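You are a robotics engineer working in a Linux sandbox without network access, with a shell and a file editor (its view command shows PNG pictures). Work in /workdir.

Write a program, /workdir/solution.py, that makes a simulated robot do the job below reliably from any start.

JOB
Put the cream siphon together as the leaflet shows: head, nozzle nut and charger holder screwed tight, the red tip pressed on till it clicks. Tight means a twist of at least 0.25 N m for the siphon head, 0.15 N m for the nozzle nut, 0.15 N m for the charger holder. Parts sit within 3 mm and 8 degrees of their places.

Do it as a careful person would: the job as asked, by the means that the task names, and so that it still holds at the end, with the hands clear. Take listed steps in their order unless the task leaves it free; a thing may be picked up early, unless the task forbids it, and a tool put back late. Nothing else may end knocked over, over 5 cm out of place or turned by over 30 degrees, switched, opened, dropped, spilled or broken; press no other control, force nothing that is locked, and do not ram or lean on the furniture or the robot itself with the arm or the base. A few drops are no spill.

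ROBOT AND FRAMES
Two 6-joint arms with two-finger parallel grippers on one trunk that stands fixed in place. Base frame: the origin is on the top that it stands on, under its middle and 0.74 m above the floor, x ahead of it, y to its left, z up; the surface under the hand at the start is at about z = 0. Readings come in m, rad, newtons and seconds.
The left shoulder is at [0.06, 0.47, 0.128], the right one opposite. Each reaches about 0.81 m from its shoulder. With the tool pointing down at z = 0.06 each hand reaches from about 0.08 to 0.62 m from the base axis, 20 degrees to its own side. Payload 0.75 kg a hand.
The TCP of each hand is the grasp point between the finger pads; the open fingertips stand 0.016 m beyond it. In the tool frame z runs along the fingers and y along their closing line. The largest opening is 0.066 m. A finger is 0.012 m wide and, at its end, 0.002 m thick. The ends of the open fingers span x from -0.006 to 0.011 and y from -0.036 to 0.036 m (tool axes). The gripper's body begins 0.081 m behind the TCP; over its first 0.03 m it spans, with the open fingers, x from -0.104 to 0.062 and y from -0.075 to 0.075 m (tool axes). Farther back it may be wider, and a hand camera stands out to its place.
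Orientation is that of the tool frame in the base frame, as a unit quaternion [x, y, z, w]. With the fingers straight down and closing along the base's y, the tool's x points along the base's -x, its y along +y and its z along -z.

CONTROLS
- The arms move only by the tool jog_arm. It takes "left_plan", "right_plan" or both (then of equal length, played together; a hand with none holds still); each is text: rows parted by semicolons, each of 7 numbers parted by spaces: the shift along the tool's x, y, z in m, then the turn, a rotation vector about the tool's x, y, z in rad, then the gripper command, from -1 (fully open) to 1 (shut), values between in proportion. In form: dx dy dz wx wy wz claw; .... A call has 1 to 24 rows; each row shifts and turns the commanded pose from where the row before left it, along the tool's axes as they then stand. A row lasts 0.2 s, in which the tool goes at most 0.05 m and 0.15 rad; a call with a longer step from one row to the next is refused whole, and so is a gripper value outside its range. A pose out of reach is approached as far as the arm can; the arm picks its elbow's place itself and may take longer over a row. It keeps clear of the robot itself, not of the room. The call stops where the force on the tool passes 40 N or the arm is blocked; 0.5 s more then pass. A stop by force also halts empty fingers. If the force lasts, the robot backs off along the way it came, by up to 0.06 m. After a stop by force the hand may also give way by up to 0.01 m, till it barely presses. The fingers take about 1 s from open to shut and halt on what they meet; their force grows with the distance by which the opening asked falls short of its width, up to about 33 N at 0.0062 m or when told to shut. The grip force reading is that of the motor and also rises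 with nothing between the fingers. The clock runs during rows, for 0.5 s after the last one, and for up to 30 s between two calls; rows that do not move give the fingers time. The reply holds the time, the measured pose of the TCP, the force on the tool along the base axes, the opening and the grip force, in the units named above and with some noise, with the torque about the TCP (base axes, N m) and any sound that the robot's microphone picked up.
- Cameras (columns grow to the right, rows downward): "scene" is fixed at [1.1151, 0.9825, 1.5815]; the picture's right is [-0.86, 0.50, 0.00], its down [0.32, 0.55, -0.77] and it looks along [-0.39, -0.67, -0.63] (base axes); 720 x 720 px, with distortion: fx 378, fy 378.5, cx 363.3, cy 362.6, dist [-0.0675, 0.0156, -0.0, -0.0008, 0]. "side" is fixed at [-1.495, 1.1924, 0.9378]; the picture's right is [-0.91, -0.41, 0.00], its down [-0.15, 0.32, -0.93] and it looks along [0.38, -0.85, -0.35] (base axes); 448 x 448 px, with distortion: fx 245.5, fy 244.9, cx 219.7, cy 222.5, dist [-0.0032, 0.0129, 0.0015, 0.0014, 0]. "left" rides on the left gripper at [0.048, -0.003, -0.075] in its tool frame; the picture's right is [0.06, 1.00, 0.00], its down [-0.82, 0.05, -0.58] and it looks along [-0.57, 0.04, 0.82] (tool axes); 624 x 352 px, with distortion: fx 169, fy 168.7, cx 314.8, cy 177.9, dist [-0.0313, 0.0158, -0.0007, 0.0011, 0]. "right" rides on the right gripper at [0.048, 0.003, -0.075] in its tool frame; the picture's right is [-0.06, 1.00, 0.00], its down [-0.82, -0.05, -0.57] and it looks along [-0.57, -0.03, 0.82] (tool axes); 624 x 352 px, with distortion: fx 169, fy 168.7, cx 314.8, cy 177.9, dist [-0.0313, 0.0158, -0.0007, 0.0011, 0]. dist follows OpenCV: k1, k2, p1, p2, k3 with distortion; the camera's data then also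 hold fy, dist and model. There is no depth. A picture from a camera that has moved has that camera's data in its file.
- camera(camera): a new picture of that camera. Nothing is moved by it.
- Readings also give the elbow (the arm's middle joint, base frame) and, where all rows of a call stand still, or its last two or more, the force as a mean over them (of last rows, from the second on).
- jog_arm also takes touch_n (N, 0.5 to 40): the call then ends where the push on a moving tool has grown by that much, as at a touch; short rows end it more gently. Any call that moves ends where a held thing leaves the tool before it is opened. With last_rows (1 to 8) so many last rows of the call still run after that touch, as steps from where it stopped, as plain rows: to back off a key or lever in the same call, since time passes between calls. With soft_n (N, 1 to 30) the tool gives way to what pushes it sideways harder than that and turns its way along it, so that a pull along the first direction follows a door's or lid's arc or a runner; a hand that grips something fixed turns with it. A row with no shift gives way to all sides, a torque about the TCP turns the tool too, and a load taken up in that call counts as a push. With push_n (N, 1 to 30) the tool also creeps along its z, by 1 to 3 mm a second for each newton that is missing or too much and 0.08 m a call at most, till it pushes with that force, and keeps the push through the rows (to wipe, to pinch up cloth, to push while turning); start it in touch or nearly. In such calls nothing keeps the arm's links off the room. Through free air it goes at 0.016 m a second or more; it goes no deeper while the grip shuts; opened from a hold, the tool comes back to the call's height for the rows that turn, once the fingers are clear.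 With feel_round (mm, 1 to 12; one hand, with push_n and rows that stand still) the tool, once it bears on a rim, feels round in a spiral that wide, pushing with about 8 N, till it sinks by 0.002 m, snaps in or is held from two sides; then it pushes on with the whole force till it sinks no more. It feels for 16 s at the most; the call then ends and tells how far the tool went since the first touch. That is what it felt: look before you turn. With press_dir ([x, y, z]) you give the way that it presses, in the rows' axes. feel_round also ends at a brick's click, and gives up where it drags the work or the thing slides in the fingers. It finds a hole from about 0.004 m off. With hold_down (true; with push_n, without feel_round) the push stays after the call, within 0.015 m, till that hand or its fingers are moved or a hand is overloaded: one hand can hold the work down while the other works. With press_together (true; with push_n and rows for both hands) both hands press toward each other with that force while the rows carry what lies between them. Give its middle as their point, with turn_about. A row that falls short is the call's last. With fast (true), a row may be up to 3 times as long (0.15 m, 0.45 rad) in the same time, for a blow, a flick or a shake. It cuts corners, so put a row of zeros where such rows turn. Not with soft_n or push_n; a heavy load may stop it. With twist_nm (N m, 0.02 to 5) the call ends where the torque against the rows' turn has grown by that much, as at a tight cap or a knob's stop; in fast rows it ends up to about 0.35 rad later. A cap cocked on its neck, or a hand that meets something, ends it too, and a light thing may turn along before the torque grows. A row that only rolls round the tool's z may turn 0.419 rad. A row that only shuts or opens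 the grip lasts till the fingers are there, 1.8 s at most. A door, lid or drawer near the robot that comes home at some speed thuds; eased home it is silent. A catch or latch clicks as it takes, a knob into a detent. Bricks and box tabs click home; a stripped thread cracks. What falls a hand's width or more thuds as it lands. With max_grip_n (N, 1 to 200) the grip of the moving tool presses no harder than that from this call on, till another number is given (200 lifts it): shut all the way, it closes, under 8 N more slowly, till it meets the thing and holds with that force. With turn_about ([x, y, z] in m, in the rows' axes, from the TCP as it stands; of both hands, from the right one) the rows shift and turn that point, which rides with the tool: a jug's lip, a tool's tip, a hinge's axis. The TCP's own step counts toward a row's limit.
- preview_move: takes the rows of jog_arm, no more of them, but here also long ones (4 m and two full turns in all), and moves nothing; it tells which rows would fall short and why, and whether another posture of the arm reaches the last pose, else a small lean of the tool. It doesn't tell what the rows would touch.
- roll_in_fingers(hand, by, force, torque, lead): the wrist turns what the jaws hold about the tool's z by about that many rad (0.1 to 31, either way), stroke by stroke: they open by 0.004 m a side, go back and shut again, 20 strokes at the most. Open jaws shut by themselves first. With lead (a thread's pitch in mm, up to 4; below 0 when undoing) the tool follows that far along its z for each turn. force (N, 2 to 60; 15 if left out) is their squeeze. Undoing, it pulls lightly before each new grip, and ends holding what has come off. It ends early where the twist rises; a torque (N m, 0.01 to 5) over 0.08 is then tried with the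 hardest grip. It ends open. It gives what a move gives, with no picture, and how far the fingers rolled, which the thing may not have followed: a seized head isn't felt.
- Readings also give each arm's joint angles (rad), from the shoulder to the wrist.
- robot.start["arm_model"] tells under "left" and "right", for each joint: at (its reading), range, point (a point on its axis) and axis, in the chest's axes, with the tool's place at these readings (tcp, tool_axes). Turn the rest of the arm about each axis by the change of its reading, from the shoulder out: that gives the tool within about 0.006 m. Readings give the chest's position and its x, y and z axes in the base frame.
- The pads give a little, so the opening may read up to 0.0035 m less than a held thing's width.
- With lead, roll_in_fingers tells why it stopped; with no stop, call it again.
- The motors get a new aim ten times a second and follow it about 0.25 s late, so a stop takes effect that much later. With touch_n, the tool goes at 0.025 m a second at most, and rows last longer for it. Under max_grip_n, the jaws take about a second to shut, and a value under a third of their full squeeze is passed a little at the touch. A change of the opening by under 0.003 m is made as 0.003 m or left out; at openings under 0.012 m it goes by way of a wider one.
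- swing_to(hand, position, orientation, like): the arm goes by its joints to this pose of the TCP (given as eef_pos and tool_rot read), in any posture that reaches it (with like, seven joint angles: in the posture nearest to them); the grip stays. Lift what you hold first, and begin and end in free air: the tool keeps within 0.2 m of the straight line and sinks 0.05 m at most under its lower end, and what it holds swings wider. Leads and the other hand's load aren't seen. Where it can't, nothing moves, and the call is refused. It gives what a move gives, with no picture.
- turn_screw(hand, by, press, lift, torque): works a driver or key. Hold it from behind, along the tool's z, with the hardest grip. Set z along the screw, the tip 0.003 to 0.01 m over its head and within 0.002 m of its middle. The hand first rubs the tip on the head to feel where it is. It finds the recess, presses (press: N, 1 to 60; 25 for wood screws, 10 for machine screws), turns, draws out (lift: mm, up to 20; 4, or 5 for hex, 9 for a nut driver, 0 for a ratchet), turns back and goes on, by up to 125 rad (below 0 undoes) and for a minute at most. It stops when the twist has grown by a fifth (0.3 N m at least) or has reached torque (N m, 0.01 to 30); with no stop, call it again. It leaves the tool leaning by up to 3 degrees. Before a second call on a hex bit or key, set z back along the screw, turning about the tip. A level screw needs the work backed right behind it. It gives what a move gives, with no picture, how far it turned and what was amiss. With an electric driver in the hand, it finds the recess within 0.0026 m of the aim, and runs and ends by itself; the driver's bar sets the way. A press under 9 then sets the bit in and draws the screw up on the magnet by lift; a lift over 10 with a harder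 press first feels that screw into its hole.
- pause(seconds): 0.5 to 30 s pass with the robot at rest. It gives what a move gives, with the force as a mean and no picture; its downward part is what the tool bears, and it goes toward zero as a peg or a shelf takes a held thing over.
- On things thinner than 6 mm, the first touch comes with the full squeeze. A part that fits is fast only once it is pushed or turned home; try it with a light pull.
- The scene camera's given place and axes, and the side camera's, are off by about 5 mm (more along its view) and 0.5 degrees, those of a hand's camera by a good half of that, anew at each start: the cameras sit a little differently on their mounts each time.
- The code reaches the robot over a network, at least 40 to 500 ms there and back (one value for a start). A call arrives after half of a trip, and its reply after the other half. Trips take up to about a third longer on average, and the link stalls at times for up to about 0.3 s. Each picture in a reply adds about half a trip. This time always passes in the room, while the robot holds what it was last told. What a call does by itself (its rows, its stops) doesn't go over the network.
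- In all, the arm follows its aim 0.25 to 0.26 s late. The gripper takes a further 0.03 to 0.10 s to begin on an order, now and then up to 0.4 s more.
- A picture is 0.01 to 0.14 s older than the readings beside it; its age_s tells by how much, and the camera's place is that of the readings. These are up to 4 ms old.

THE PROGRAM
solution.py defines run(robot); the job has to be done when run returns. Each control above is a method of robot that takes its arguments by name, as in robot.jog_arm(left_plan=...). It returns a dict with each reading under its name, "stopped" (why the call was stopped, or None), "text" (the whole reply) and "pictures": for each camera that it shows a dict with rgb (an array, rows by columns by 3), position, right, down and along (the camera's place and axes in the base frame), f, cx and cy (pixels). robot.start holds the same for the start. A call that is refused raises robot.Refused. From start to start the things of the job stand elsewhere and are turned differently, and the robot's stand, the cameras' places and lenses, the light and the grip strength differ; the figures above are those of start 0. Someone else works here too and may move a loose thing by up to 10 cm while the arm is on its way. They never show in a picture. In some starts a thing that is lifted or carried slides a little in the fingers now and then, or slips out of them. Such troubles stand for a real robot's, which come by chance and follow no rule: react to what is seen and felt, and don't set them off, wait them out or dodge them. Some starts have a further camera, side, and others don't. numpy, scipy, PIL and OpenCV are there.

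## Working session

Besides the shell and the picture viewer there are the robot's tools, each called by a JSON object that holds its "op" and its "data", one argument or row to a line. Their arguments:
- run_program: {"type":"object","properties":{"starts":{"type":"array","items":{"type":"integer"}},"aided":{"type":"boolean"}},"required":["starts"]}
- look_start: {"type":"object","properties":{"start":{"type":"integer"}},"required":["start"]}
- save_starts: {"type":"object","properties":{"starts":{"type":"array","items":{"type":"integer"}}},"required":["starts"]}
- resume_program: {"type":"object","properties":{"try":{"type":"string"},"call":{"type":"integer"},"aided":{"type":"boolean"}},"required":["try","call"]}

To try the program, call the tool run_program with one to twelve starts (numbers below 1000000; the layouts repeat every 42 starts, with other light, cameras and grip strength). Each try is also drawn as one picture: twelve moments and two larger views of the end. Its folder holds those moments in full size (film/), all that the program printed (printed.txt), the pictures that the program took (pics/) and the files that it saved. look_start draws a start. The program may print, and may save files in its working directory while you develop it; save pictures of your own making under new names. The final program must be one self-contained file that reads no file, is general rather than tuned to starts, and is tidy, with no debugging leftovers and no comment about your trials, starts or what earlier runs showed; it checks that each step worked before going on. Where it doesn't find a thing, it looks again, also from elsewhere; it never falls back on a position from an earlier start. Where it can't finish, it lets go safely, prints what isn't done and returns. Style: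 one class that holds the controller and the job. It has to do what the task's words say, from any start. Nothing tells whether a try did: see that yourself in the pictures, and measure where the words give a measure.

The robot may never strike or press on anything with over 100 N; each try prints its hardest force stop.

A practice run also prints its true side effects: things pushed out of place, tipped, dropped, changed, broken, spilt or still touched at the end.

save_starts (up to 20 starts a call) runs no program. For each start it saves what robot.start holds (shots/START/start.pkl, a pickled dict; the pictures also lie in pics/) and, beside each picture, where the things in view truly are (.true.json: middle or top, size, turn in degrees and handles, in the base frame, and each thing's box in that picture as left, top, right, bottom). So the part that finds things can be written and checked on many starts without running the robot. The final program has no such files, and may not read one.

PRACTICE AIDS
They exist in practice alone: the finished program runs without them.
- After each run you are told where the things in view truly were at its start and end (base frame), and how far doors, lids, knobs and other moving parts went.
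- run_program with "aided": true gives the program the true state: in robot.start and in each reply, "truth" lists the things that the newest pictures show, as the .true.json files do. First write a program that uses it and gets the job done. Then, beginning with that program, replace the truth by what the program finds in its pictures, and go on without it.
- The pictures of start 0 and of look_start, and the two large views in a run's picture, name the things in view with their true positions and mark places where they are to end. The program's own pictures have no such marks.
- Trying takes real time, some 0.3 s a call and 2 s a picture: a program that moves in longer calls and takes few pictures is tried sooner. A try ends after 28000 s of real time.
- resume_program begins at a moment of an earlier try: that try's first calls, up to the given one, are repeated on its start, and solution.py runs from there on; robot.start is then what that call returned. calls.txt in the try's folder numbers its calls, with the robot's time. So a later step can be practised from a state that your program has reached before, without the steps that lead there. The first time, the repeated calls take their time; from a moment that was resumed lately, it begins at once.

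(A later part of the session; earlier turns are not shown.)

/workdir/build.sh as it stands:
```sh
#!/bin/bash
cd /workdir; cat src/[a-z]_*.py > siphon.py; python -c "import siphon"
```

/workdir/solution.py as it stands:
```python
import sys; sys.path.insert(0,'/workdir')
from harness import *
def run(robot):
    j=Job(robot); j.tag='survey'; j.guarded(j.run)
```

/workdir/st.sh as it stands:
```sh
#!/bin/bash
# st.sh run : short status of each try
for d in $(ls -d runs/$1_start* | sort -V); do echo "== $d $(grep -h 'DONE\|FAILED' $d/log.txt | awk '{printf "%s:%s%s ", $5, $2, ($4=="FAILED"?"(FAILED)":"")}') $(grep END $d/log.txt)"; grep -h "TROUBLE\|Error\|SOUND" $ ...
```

```bash
cd /workdir && ./st.sh 031 | head -150
```

```text
== runs/031_start5 bottle:174s gasket:236s head:457s piston:533s nut:759s charger:848s holder:1085s tip:1236s  [733 1236s cpu93] END wall 3103
[716 1202s cpu91] SOUND heard: snap
== runs/031_start16 bottle:172s gasket:260s head:464s piston:549s nut:769s charger:843s holder:1048s tip:1190s  [753 1190s cpu95] END wall 3042
[734 1150s cpu94] SOUND heard: snap
== runs/031_start25 bottle:242s gasket:302s head:510s piston:572s nut:768s charger:850s holder:1054s tip:1202s  [737 1202s cpu104] END wall 2939
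[62 128s cpu25] TROUBLE the bottle slipped out of the right hand
[720 1168s cpu102] SOUND heard: snap
== runs/031_start34 bottle:191s gasket:266s head:494s piston:590s nut:1032s charger:1108s holder:1362s tip:1558s  [870 1558s cpu116] END wall 3998
[402 723s cpu71] TROUBLE the nut does not go onto its seat
[853 1519s cpu115] SOUND heard: snap
== runs/031_start35 bottle:152s gasket:213s head:439s piston:527s nut:777s charger:848s holder:1059s tip:1209s  [753 1209s cpu96] END wall 3292
[736 1177s cpu94] SOUND heard: snap
== runs/031_start36 bottle:164s gasket:233s head:465s piston:556s nut:764s charger:841s holder:1090s tip:1238s  [737 1238s cpu97] END wall 2941
[719 1201s cpu95] SOUND heard: snap
== runs/031_start37 bottle:151s gasket:213s head:419s piston:501s nut:696s charger:759s holder:968s tip:1111s  [726 1111s cpu92] END wall 2746
[707 1071s cpu90] SOUND heard: snap
== runs/031_start38 bottle:163s gasket:250s head:490s piston:574s nut:812s charger:884s holder:1119s tip:1264s  [762 1264s cpu90] END wall 3247
[743 1220s cpu89] SOUND heard: snap
== runs/031_start39 bottle:171s gasket:249s head:437s piston:510s nut:738s charger:881s holder:1101s tip:1238s  [808 1238s cpu103] END wall 3365
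[504 760s cpu62] TROUBLE the charger slipped out of the left hand
[789 1201s cpu101] SOUND heard: snap
== runs/031_start65 bottle:172s gasket:254s head:462s piston:541s nut:779s charger:850s holder:1073s tip:1232s  [735 1232s cpu104] END wall 3194
[717 1194s cpu103] SOUND heard: snap
== runs/031_start72 bottle:273s gasket:382s head:606s piston:742s nut:947s charger:1022s holder:1232s tip:1373s  [866 1373s cpu103] END wall 3474
[60 115s cpu17] TROUBLE the bottle slipped out of the left hand
[848 1331s cpu101] SOUND heard: snap
== runs/031_start75 bottle:172s gasket:266s head:500s piston:577s nut:843s charger:920s holder:1148s tip:1322s  [742 1322s cpu96] END wall 3584
[723 1276s cpu95] SOUND heard: snap
```

```bash
cd /workdir && ./build.sh && python strip.py /workdir/solution.py && wc solution.py && sed -n 1,420p solution.py
```

```text
unused in best_views {'self'}
unused in grasps {'self'}
never read: set()
2070 lines, longest 156
  2069  14564 116617 solution.py
"""Puts the cream siphon together with two arms, guided by the two hand cameras.

The arms first calibrate themselves from pictures of the room. Each part is then found by fitting its
outline to several pictures, taken up, lined up over its seat while the other hand's camera watches from
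the side, set in, and screwed or pressed home while the other hand holds the bottle.
"""
from contextlib import suppress
from functools import cache
from itertools import combinations, product
from types import SimpleNamespace as Record

import cv2
import numpy as np
from scipy import ndimage
from scipy.sparse import csgraph
from scipy.spatial import ConvexHull, cKDTree
from scipy.spatial.transform import Rotation

MM = 0.001
UP = np.array([0.0, 0.0, 1.0])

# ---------------------------------------------------------------- geometry


def unit(v):
    v = np.asarray(v, float)
    return v / np.maximum(np.linalg.norm(v, axis=-1, keepdims=True), 1e-12)


def length(v):
    return np.linalg.norm(v, axis=-1)


def turn(axis, angle):
    """Rotation about a coordinate axis, for one angle or an array of them."""
    angle = np.asarray(angle, float)
    i, j = (axis + 1) % 3, (axis + 2) % 3
    R = np.zeros(angle.shape + (3, 3))
    R[..., axis, axis] = 1
    R[..., i, i] = R[..., j, j] = np.cos(angle)
    R[..., j, i] = np.sin(angle)
    R[..., i, j] = -np.sin(angle)
    return R


def rotation(v):
    return Rotation.from_rotvec(v).as_matrix()


def rotvec(R):
    return Rotation.from_matrix(R).as_rotvec()


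def pose(R=np.eye(3), p=(0.0, 0.0, 0.0)):
    R, p = np.asarray(R, float), np.asarray(p, float)
    M = np.zeros(np.broadcast_shapes(R.shape[:-2], p.shape[:-1]) + (4, 4))
    M[..., :3, :3], M[..., :3, 3], M[..., 3, 3] = R, p, 1
    return M


def invert(M):
    R = np.swapaxes(M[..., :3, :3], -1, -2)
    return pose(R, -(R @ M[..., :3, 3:])[..., 0])


def apply(M, points):
    return np.asarray(points) @ np.swapaxes(M[..., :3, :3], -1, -2) + (M[..., None, :3, 3] if M.ndim > 2 else M[:3, 3])


def shifted(M, by):
    return pose(M[..., :3, :3], M[..., :3, 3] + by)


def about(point, spin):
    """The move that turns by a rotation vector about a point."""
    return pose(rotation(spin), point - rotation(spin) @ point)


def frame(z, x=(1.0, 0.013, 0.007)):
    """Axes with the given z, and with x as near to the given one as can be."""
    z = unit(z)
    y = unit(np.cross(z, x))
    return np.stack([np.cross(y, z), y, np.broadcast_to(z, y.shape)], -1)


def pointing(heading, tilt=0.0, lean=0.0):
    """Tool axes: fingers down, then tilted toward the heading that the hand's camera faces."""
    return turn(2, heading) @ turn(1, -np.asarray(tilt)) @ turn(0, lean) @ np.diag([-1.0, 1.0, -1.0])


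def between(A, B, shares):
    swing = rotvec(B[:3, :3] @ A[:3, :3].T)
    return pose(rotation(np.outer(shares, swing)) @ A[:3, :3], A[:3, 3] + np.outer(shares, B[:3, 3] - A[:3, 3]))


def skew(v):
    return np.cross(np.eye(3), v[..., None, :])


# ---------------------------------------------------------------- the arms

SIDE = {"left": 1.0, "right": -1.0}
OTHER = {"left": "right", "right": "left"}
SHOULDER = np.array([0.06, 0.47, 0.128])
UPPER_ARM = np.array([0.05955, 0.0, 0.3])
FOREARM, HAND = 0.3, 0.1997
LOWEST = np.array([-3.054, -1.815, 0.035, -3.054, -1.832, -3.054])
HIGHEST = np.array([3.054, 1.221, 3.106, 3.054, 2.199, 3.054])
BENT = 0.25  # with less of a bend in the wrist, its two rolls cannot be told apart
PLAY = np.array([0.0015, 0.016, 0.006, 0.001, 0.001, 0.001])  # half of each joint's dead band from friction
STIFFNESS = np.array([200.0, 200.0, 200.0, 50.0, 50.0, 15.0])  # N m for each radian by which a joint is held back
TRAVEL = np.array([1.5, 1.5, 1.2, 0.7, 0.8, 0.5])  # what a radian of each joint counts in a path's length
WIDEST, FINGERTIP = 0.066, 0.016
PAD = np.array([0.003, 0.0, 0.006])  # middle of the finger pads, tool frame

# Balls that cover the hand (x, y, z, radius in mm); those of a finger count y from its inner face.
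FINGER_BALLS = MM * np.array([
    (0, 1.5, 13, 3), (6.5, 1.5, 13, 3), (0, 2.5, 6, 3.5), (7, 2.5, 6, 3.5), (1, 4.5, -3, 4.5), (8, 4.5, -3, 4.5),
    (1, 6.5, -13, 6), (11, 6.5, -13, 6), (2, 9, -26, 8), (13, 9, -26, 8), (4, 15, -44, 13), (18, 15, -44, 13),
    (5, 19, -62, 16), (18, 19, -62, 16)])
BODY_BALLS = MM * np.array(
    [(x, y, -100, 24) for x in (-15, 15) for y in (-58, -29, 0, 29, 58)]
    + [(47, 0, -86, 19), (-52, 0, -115, 28), (-84, 0, -114, 26), (-70, 0, -135, 26), (-7, 0, -148, 46), (0, 0, -200, 45)])
# A finger as two convex pieces, by cross sections: z, least x, greatest x, inner y, outer y in mm.
FINGER_PIECES = ([(16, -2.5, 9, 0, 2), (-37, -7, 21, 1.3, 21)],
                 [(-35, -7, 20, 1.3, 20), (-44, -8, 30, 1.5, 32), (-60, -9, 33, 2, 35), (-85, -12, 14, 2.5, 45)])
BODY_PIECES = ([(-75, -35, 35, -78, 78), (-130, -35, 35, -78, 78)], [(-95, -106, -30, -25, 25), (-150, -90, -30, -25, 25)],
               [(-130, -45, 35, -40, 40), (-240, -45, 45, -45, 45)])


def chain(side, q):
    """Tool pose, joint axes and a point on each axis, for one set of joint angles or many."""
    q = np.moveaxis(np.asarray(q, float), -1, 0)
    upper = turn(2, -side * q[0]) @ turn(1, q[1])
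    fore = upper @ turn(1, q[2] - np.pi / 2)
    bent = fore @ turn(0, -side * q[3]) @ turn(1, q[4])
    R = bent @ turn(0, -side * q[5]) @ turn(1, np.pi / 2)
    zero = np.zeros(upper.shape[:-1])
    shoulder = zero + SHOULDER * (1, side, 1)
    elbow = shoulder + upper @ UPPER_ARM
    wrist = elbow + FOREARM * fore[..., 0]
    axes = np.stack([zero - side * UP, upper[..., 1], upper[..., 1], -side * fore[..., 0], bent[..., 1], -side * bent[..., 0]], -2)
    return pose(R, wrist + HAND * R[..., 2]), axes, np.stack([shoulder, shoulder, elbow, wrist, wrist, wrist], -2)


def jacobian(side, q, point=(0.0, 0.0, 0.0)):
    tool, axes, pivots = chain(side, q)
    return np.vstack([np.cross(axes, apply(tool, point) - pivots).T, axes.T])


def postures(side, tool):
    """Both wrist postures for each tool pose; NaN where it is out of reach."""
    span = tool[..., :3, 3] - HAND * tool[..., :3, 2] - SHOULDER * (1, side, 1)
    heading, out, far, upper = np.arctan2(span[..., 1], span[..., 0]), length(span[..., :2]), length(span), length(UPPER_ARM)
    with np.errstate(invalid="ignore"):
        lean = np.arctan2(out, span[..., 2]) - np.arccos((upper ** 2 + far ** 2 - FOREARM ** 2) / (2 * upper * far))
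    pitch = -np.arctan2(span[..., 2] - upper * np.cos(lean), out - upper * np.sin(lean))
    lift = lean - np.arctan2(UPPER_ARM[0], UPPER_ARM[2])
    A = turn(1, -pitch) @ turn(2, -heading) @ tool[..., :3, :3] @ turn(1, -np.pi / 2)
    return np.stack([np.stack([-side * heading, lift, pitch - lift + np.pi / 2,
                               -side * np.arctan2(s * A[..., 1, 0], -s * A[..., 2, 0]), s * np.arccos(A[..., 0, 0].clip(-1, 1)),
                               -side * np.arctan2(s * A[..., 0, 1], s * A[..., 0, 2])], -1) for s in (1, -1)], -2)


def nearest(options, q):
    """Of two wrist postures the one nearer to q, with its rolls counted on from those of q."""
    options = q + (options - q + np.pi) % (2 * np.pi) - np.pi
    return options[np.argmin(np.abs(options - q).sum(-1))]


def weight_torque(side, q):
    """About the torque that each joint bears from the arm's weight."""
    tool, axes, pivots = chain(side, q)
    shoulder, elbow, wrist = (pivots[..., i:i + 1, :] for i in (0, 2, 3))
    links = (((shoulder + elbow) / 2, 8.0, 1), ((elbow + wrist) / 2, 7.0, 2),
             (wrist + 0.09 * tool[..., None, :3, 2] - 0.02 * tool[..., None, :3, 0], 9.0, 5))
    return sum(weight * (np.cross(middle - pivots, -UP) * axes).sum(-1) * (np.arange(6) <= last) for middle, weight, last in links)


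# An arm's errors: joint offsets, joint sag per N m, shift and tilt of its foot, shift and turn of its camera.
ERROR_SPREAD = np.array([0.035] * 6 + [1e-6, 0.002, 0.003, 0.005, 0.005, 0.005]
                        + [0.002, 0.002, 0.002, 0.003, 0.003, 1e-6] + [0.003] * 3 + [0.005] * 3)


def foot_pose(side, errors):
    R, foot = rotation(errors[15:18]), SHOULDER * (1, side, 0)
    return pose(R, foot - R @ foot + errors[12:15])


def true_angles(side, errors, q):
    return q + errors[:6] + errors[6:12] * weight_torque(side, q)


def true_tool(side, errors, q):
    return foot_pose(side, errors) @ chain(side, true_angles(side, errors, q))[0]


def true_mount(errors, mount):
    return pose(rotation(errors[21:24]), errors[18:21]) @ mount


def hand_balls(opening):
    fingers = FINGER_BALLS + (0, opening / 2, 0, 0)
    return np.vstack([fingers, fingers * (1, -1, 1, 1), BODY_BALLS])


def hull(sections, side=1, offset=0.0):
    corners = [(x * MM, side * (y * MM + offset), z * MM) for z, x0, x1, y0, y1 in sections for x in (x0, x1) for y in (y0, y1)]
    return np.unique(ConvexHull(corners).equations.round(7), axis=0)


def hand_hulls(opening, body):
    fingers = [hull(piece, side, opening / 2) for piece in FINGER_PIECES for side in (1, -1)]
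    return fingers + [hull(piece) for piece in BODY_PIECES if body]


def behind_hulls(hulls, eye, points, margin):
    """Which points are hidden from the eye by convex pieces; the pieces count wider by a margin per metre of distance."""
    hidden = np.zeros(len(points), bool)
    rays = points - eye
    for planes in hulls:
        start = planes[:, :3] @ eye + planes[:, 3]
        rate = rays @ planes[:, :3].T - margin * length(rays)[:, None]
        at = -start / np.where(np.abs(rate) < 1e-12, 1e-12, rate)
        hidden |= np.where(rate < 0, at, 0).max(1).clip(0) < np.where(rate >= 0, at, 1).min(1).clip(max=1)
    return hidden


# ---------------------------------------------------------------- the parts

SAMPLE = 0.6 * MM  # spacing of outline points
DEPTH_CELL, RIM = 0.25 * MM, 120  # the map of a solid's cross section: its cells, and how many of them lie round it


def solid(profile, place=np.eye(4)):
    """A solid of revolution. The profile is a closed outline: radius, height (mm) and how plainly that corner shows."""
    table = np.array(profile, float)
    corners, creases = table[:, :2] * MM, table[:, 2]
    steps = np.roll(corners, -1, 0) - corners
    normals = unit(steps[:, ::-1] * (1, -1))
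    rings, walls = [], []
    for corner, step, before, after, crease in zip(corners, steps, np.roll(normals, 1, 0), normals, creases):
        convex = before[0] * after[1] - before[1] * after[0] > 0
        if corner[0] > 0 and (convex or crease):
            angles = np.linspace(0, 2 * np.pi, int(2 * np.pi * corner[0] / SAMPLE), endpoint=False)
            rings.append(np.column_stack([np.tile([*corner, *before, *after, crease, convex], (len(angles), 1)), angles]))
        if after[0] > 0.05:
            count = max(1, round(length(step) / SAMPLE))
            walls.append(np.column_stack([corner + np.outer((np.arange(count) + 0.5) / count, step), np.tile(after, (count, 1))]))
    radius, low, high = corners[:, 0].max(), corners[:, 1].min(), corners[:, 1].max()
    middle = int(radius / DEPTH_CELL) + RIM
    filled = np.zeros((int((high - low) / DEPTH_CELL) + 2 * RIM, 2 * middle + 1), np.uint8)
    for side in (1, -1):
        cv2.fillPoly(filled, [np.round(16 * ((corners * (side, 1) - (0, low)) / DEPTH_CELL + (middle, RIM))).astype(np.int32)], 1, shift=4)
    depth = (cv2.distanceTransform(filled, cv2.DIST_L2, 5) - cv2.distanceTransform(1 - filled, cv2.DIST_L2, 5))[:, middle:] * DEPTH_CELL
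    return Record(place=place, rings=np.vstack(rings), walls=np.vstack(walls), depth=depth, radius=radius, low=low, high=high)


def depth_in(body, points):
    """How deep the points (in the solid's frame) lie in it; negative outside."""
    spots = np.stack([(points[..., 2] - body.low) / DEPTH_CELL + RIM, length(points[..., :2]) / DEPTH_CELL], -1)
    cells = (spots + 0.5).clip(0, np.array(body.depth.shape) - 1).astype(int)
    return body.depth[cells[..., 0], cells[..., 1]] - DEPTH_CELL * (length(spots - cells) - 1).clip(0) * 0.85


def rod(start, end, radius):
    start, end = np.array(start, float), np.array(end, float)
    size = length(end - start)
    return solid([(0, 0, 0), (radius, 0, 0), (radius, size, 0), (0, size, 0)], pose(frame(end - start, (0, 1, 0)), start * MM))


def outline(body, eye, stride):
    """Contours and creases of a solid as seen from the eye: points, tangents, outward normals, weights, contour flags."""
    away, bearing = np.hypot(eye[0], eye[1]), np.arctan2(eye[1], eye[0])
    r, z, r0, z0, r1, z1, crease, convex, angle = body.rings[::stride].T
    across, above = away * np.cos(angle - bearing) - r, eye[2] - z
    front0, front1 = r0 * across + z0 * above > 0, r1 * across + z1 * above > 0
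    contour = (front0 != front1) & (convex > 0)
    keep = contour | (front0 & front1 & (crease > 0))
    rings = np.column_stack([r, z, r0 + r1, z0 + z1, angle, np.where(contour, 1, crease), contour])[keep]
    walls = body.walls[stride // 2::stride]
    cosine = (walls[:, 0] - walls[:, 3] * (eye[2] - walls[:, 1]) / walls[:, 2]) / max(away, 1e-9)
    walls, cosine = walls[np.abs(cosine) < 1], cosine[np.abs(cosine) < 1]
    walls = [np.column_stack([walls, bearing + side * np.arccos(cosine), np.ones((len(walls), 2))]) for side in (1, -1)]
    r, z, out, rise, angle, weight, contour = np.vstack([rings, *walls]).T
    radial = np.column_stack([np.cos(angle), np.sin(angle), 0 * angle])
    normals = unit(radial * out[:, None] + UP * rise[:, None])
    tangents = np.cross(UP, radial)
    tangents[len(rings):] = np.cross(normals, tangents)[len(rings):]
    return radial * r[:, None] + UP * z[:, None], tangents, normals, weight, contour > 0


def behind_solid(body, eye, points):
    """Which points the solid hides from the eye, all in the solid's frame."""
    rays = eye - points
    far = length(rays)
    rays = rays / far[:, None]
    flat = np.maximum((rays[:, :2] ** 2).sum(1), 1e-9)
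    middle = -(points[:, :2] * rays[:, :2]).sum(1) / flat
    half = np.sqrt(np.maximum(middle ** 2 - ((points[:, :2] ** 2).sum(1) - body.radius ** 2) / flat, 0))
    ends = (np.array([[body.low], [body.high]]) - points[:, 2]) / np.where(np.abs(rays[:, 2]) < 1e-9, 1e-9, rays[:, 2])
    first = np.maximum(np.maximum(middle - half, ends.min(0)), 0)
    last = np.minimum(np.minimum(middle + half, ends.max(0)), far)
    hidden = last - first > 0.7 * MM
    along = first[hidden, None] + (last - first)[hidden, None] * np.linspace(0.1, 0.98, 26) ** 1.5
    inside = points[hidden, None] + rays[hidden, None] * along[..., None]
    hidden[hidden] = (depth_in(body, inside) > 0.55 * MM).any(1)
    return hidden


VALVE = np.array([16.0, 0.0, 0.0]) * MM  # the two bosses, in the head's frame
INLET = np.array([-15.6, 0.0, 0.0]) * MM
# Each part's z runs from the end that goes on first to the end that stays on top.
SHAPES = {
    "bottle": [solid([(0, 0, 0), (30, 0, 1), (30, 9, 1), (29.9, 107, 0), (28.5, 115, 0), (24.2, 123, 0), (24, 140, 1),
                      (21.4, 140, 1), (21.4, 100, 0), (0, 100, 0)])],
    "gasket": [solid([(15.8, 0, 1), (20.3, 0, 1), (20.3, 8.3, 0), (23.3, 8.3, 1), (23.3, 11, 1), (15.8, 11, 1)])],
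    "head": [solid([(0, 15, 0), (25, 15, 0), (25, 0, 1), (29.9, 0, 1), (29.9, 15, 0.3), (29.9, 22, 0), (26.9, 28.3, 1), (0, 28.3, 0)]),
             solid([(4.3, 26, 0), (7.1, 26, 0), (7.1, 28.3, 0.3), (7.1, 46, 1), (4.3, 46, 1)], pose(p=VALVE)),
             solid([(4.8, 26, 0), (9.2, 26, 0), (9.2, 28.3, 0.3), (9.2, 42.3, 1), (4.8, 42.3, 1)], pose(p=INLET)),
             rod((23, 0, 34), (36, 0, 35), 3), rod((35, 0, 35), (47, 0, 11), 3)],
    "piston": [solid([(0, 0, 0), (2.7, 0, 0.5), (3.5, 0.9, 0), (3.5, 17.5, 0), (5.9, 17.5, 1), (5.9, 26, 0.5), (0, 26, 0)])],
    "nut": [solid([(7.5, 0, 1), (10.7, 0, 0.3), (11.5, 0.8, 0), (11.5, 17.5, 0.4), (10.8, 21.4, 0.7), (4.7, 21.4, 0.3), (4.7, 33, 0.7),
                   (3.3, 33, 1), (3.3, 18, 0), (7.5, 18, 0)])],
    "charger": [solid([(0, 0, 0), (4.2, 0, 1), (4.2, 11, 0.3), (6.9, 14.8, 0), (8.8, 20, 0), (8.8, 56, 0), (7.7, 60.3, 0),
                       (4.5, 64, 0.3), (0, 64, 0)])],
    "holder": [solid([(10, 0, 0.6), (12.6, 0, 0.15), (13.3, 0.7, 0), (13.3, 65.5, 0), (10.5, 72, 0.1), (0, 72, 0), (0, 69, 0), (10, 69, 0)])],
    "tip": [solid([(4.7, 0, 1), (7.7, 0, 0.7), (7.7, 16, 0), (9.1, 25.7, 0), (7.9, 32.8, 0), (5.5, 37.6, 0.5), (4.5, 37.6, 1)])],
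    "nest": [solid([(4.5, 0, 0), (16, 0, 0.5), (16, 14, 0.7), (4.5, 14, 1)])],
}
SHAPES["other nest"] = SHAPES["nest"]
SHAPES["siphon"] = [rod((0, 0, 0), (0, 0, 225), 32)]  # about the room that it takes when put together
SHAPES["sweep"] = [rod((0, 0, 128), (0, 0, 230), 55), rod((0, 0, 230), (0, 0, 400), 115)]  # what the screwing hand needs over the bottle
HEIGHT = {name: solids[0].high for name, solids in SHAPES.items()}
RADIUS = {name: solids[0].radius for name, solids in SHAPES.items()}


def taken(height, depth, width, force, tilt, level, aside=0.0):
    return Record(height=height * MM, depth=depth * MM, width=width * MM, force=force, tilt=tilt, level=level, aside=aside * MM)


# Where the pads meet each part's axis and how far that is from the fingertips, its width there (mm), the squeeze (N),
# how far the hand may tilt when the part stands (rad), and how much a tilt counts against the grasp.
GRIPS = {"bottle": taken(133, 7, 48, 200, 0.9, 1.5), "gasket": taken(9.6, 3.6, 8, 8, 0.6, 1.0, 19.3), "head": taken(13, 8, 59.8, 200, 0.7, 0.5),
         "piston": taken(22, 3.5, 11.8, 28, 0.9, 0.0), "nut": taken(12, 8, 23, 28, 0.9, 0.0), "charger": taken(44, 7, 17.6, 28, 0.9, 0.0),
         "holder": taken(48, 9, 27, 28, 0.9, 0.0), "tip": taken(10, 5.5, 15.4, 12, 0.9, 0.0)}


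def seated(base, axis, mouth, depth, entered, loose, home, push=3.0):
    return Record(base=base, axis=axis, mouth=mouth * MM, depth=depth * MM, entered=entered * MM, loose=loose * MM, home=home * MM, push=push)


# The parts in the leaflet's order: what each goes on and where; the height of the mouth there; how far the hand lowers it from the
# mouth, and how far at least; the height of its end when it lies loose and when it is home (mm); the push that sets it on (N).
SEATS = {"gasket": seated("bottle", 0 * UP, 140, 5, 1.9, 132, 132), "head": seated("bottle", 0 * UP, 142.7, 10, 5, 134, 128, 4.5),
         "piston": seated("head", VALVE, 46, 16, 4, 30, 30), "nut": seated("head", VALVE, 56, 16, 5, 40, 37),
         "charger": seated("head", INLET, 42.3, 11, 5, 32, 32), "holder": seated("head", INLET, 96, 57, 18, 39, 33),
         "tip": seated("nut", 0 * UP, 33.5, 6, 2, 29, 22, 6.0)}
# How the hand takes a part from above to drive it home: where the pads meet it and how far that is from the fingertips (m); for a thread
# also how far the hand rises to turn back, the pitch (m), the squeeze while it runs free (N) and the twist that counts as tight (N m).
DRIVES = {"head": Record(height=0.015, depth=0.008, lift=0.04, pitch=0.002, squeeze=8, tight=0.25),
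          "nut": Record(height=0.014, depth=0.007, lift=0.0, pitch=0.001, squeeze=12, tight=0.15),
          "holder": Record(height=0.06, depth=0.008, lift=0.0, pitch=0.0015, squeeze=12, tight=0.15),
          "tip": Record(height=0.029, depth=0.002)}


def centred(place, grip):
    """The place of a part in the tool's frame once the pads have squared it up between them."""
    middle, axis = apply(place, grip.height * UP), unit(place[:3, 2] * (1, 0, 1))
    middle[1] = np.sign(middle[1]) * grip.aside
    return pose(frame(axis, place[:3, 0]), middle - grip.height * axis)


def distance_to(name, place, points):
    """About how far the points are from a part."""
    return -np.max([depth_in(body, apply(invert(place @ body.place), points)) for body in SHAPES[name]], 0)


def part_balls(name):
    radius, height = RADIUS[name], HEIGHT[name]
    size = min(radius, height / 2)
    ring = [(0, 0)] if size > 0.9 * radius else [(np.cos(a), np.sin(a)) for a in np.arange(10) * np.pi / 5]
    levels = np.linspace(size, height - size, int(np.ceil((height - 2 * size) / size)) + 1)
    balls = [((radius - size) * x, (radius - size) * y, z, 1.15 * size) for x, y in ring for z in levels]
    extras = [(*apply(body.place, (0, 0, z)), 1.4 * body.radius) for body in SHAPES[name][1:] for z in (body.low, body.high)]
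    return np.array(balls + extras)


def middle_of(name, place):
    return apply(place, (0, 0, HEIGHT[name] / 2))


def within(name, place, points, margin):
    """Which points lie in the cylinder round a part, made larger by the margin."""
    local = apply(invert(place), points)
    return (length(local[..., :2]) < RADIUS[name] + margin) & (np.abs(local[..., 2] - HEIGHT[name] / 2) < HEIGHT[name] / 2 + margin)


def moved(parts, M):
    return {name: M @ place for name, place in parts.items()}


def end_over_end(name, place):
    return place @ pose(turn(0, np.pi), HEIGHT[name] * UP)


# ---------------------------------------------------------------- pictures


def picture_pose(picture):
    u, _, v = np.linalg.svd(np.column_stack([picture["right"], picture["down"], picture["along"]]))
    return pose(u @ v, picture["position"])


def lens_of(picture):
    return Record(focal=np.array([picture["f"], picture.get("fy", picture["f"])]), centre=np.array([picture["cx"], picture["cy"]]),
                  warp=np.array(picture.get("dist", [0.0] * 5), float), size=np.array(picture["rgb"].shape[1::-1]))


def project(lens, camera, points):
```

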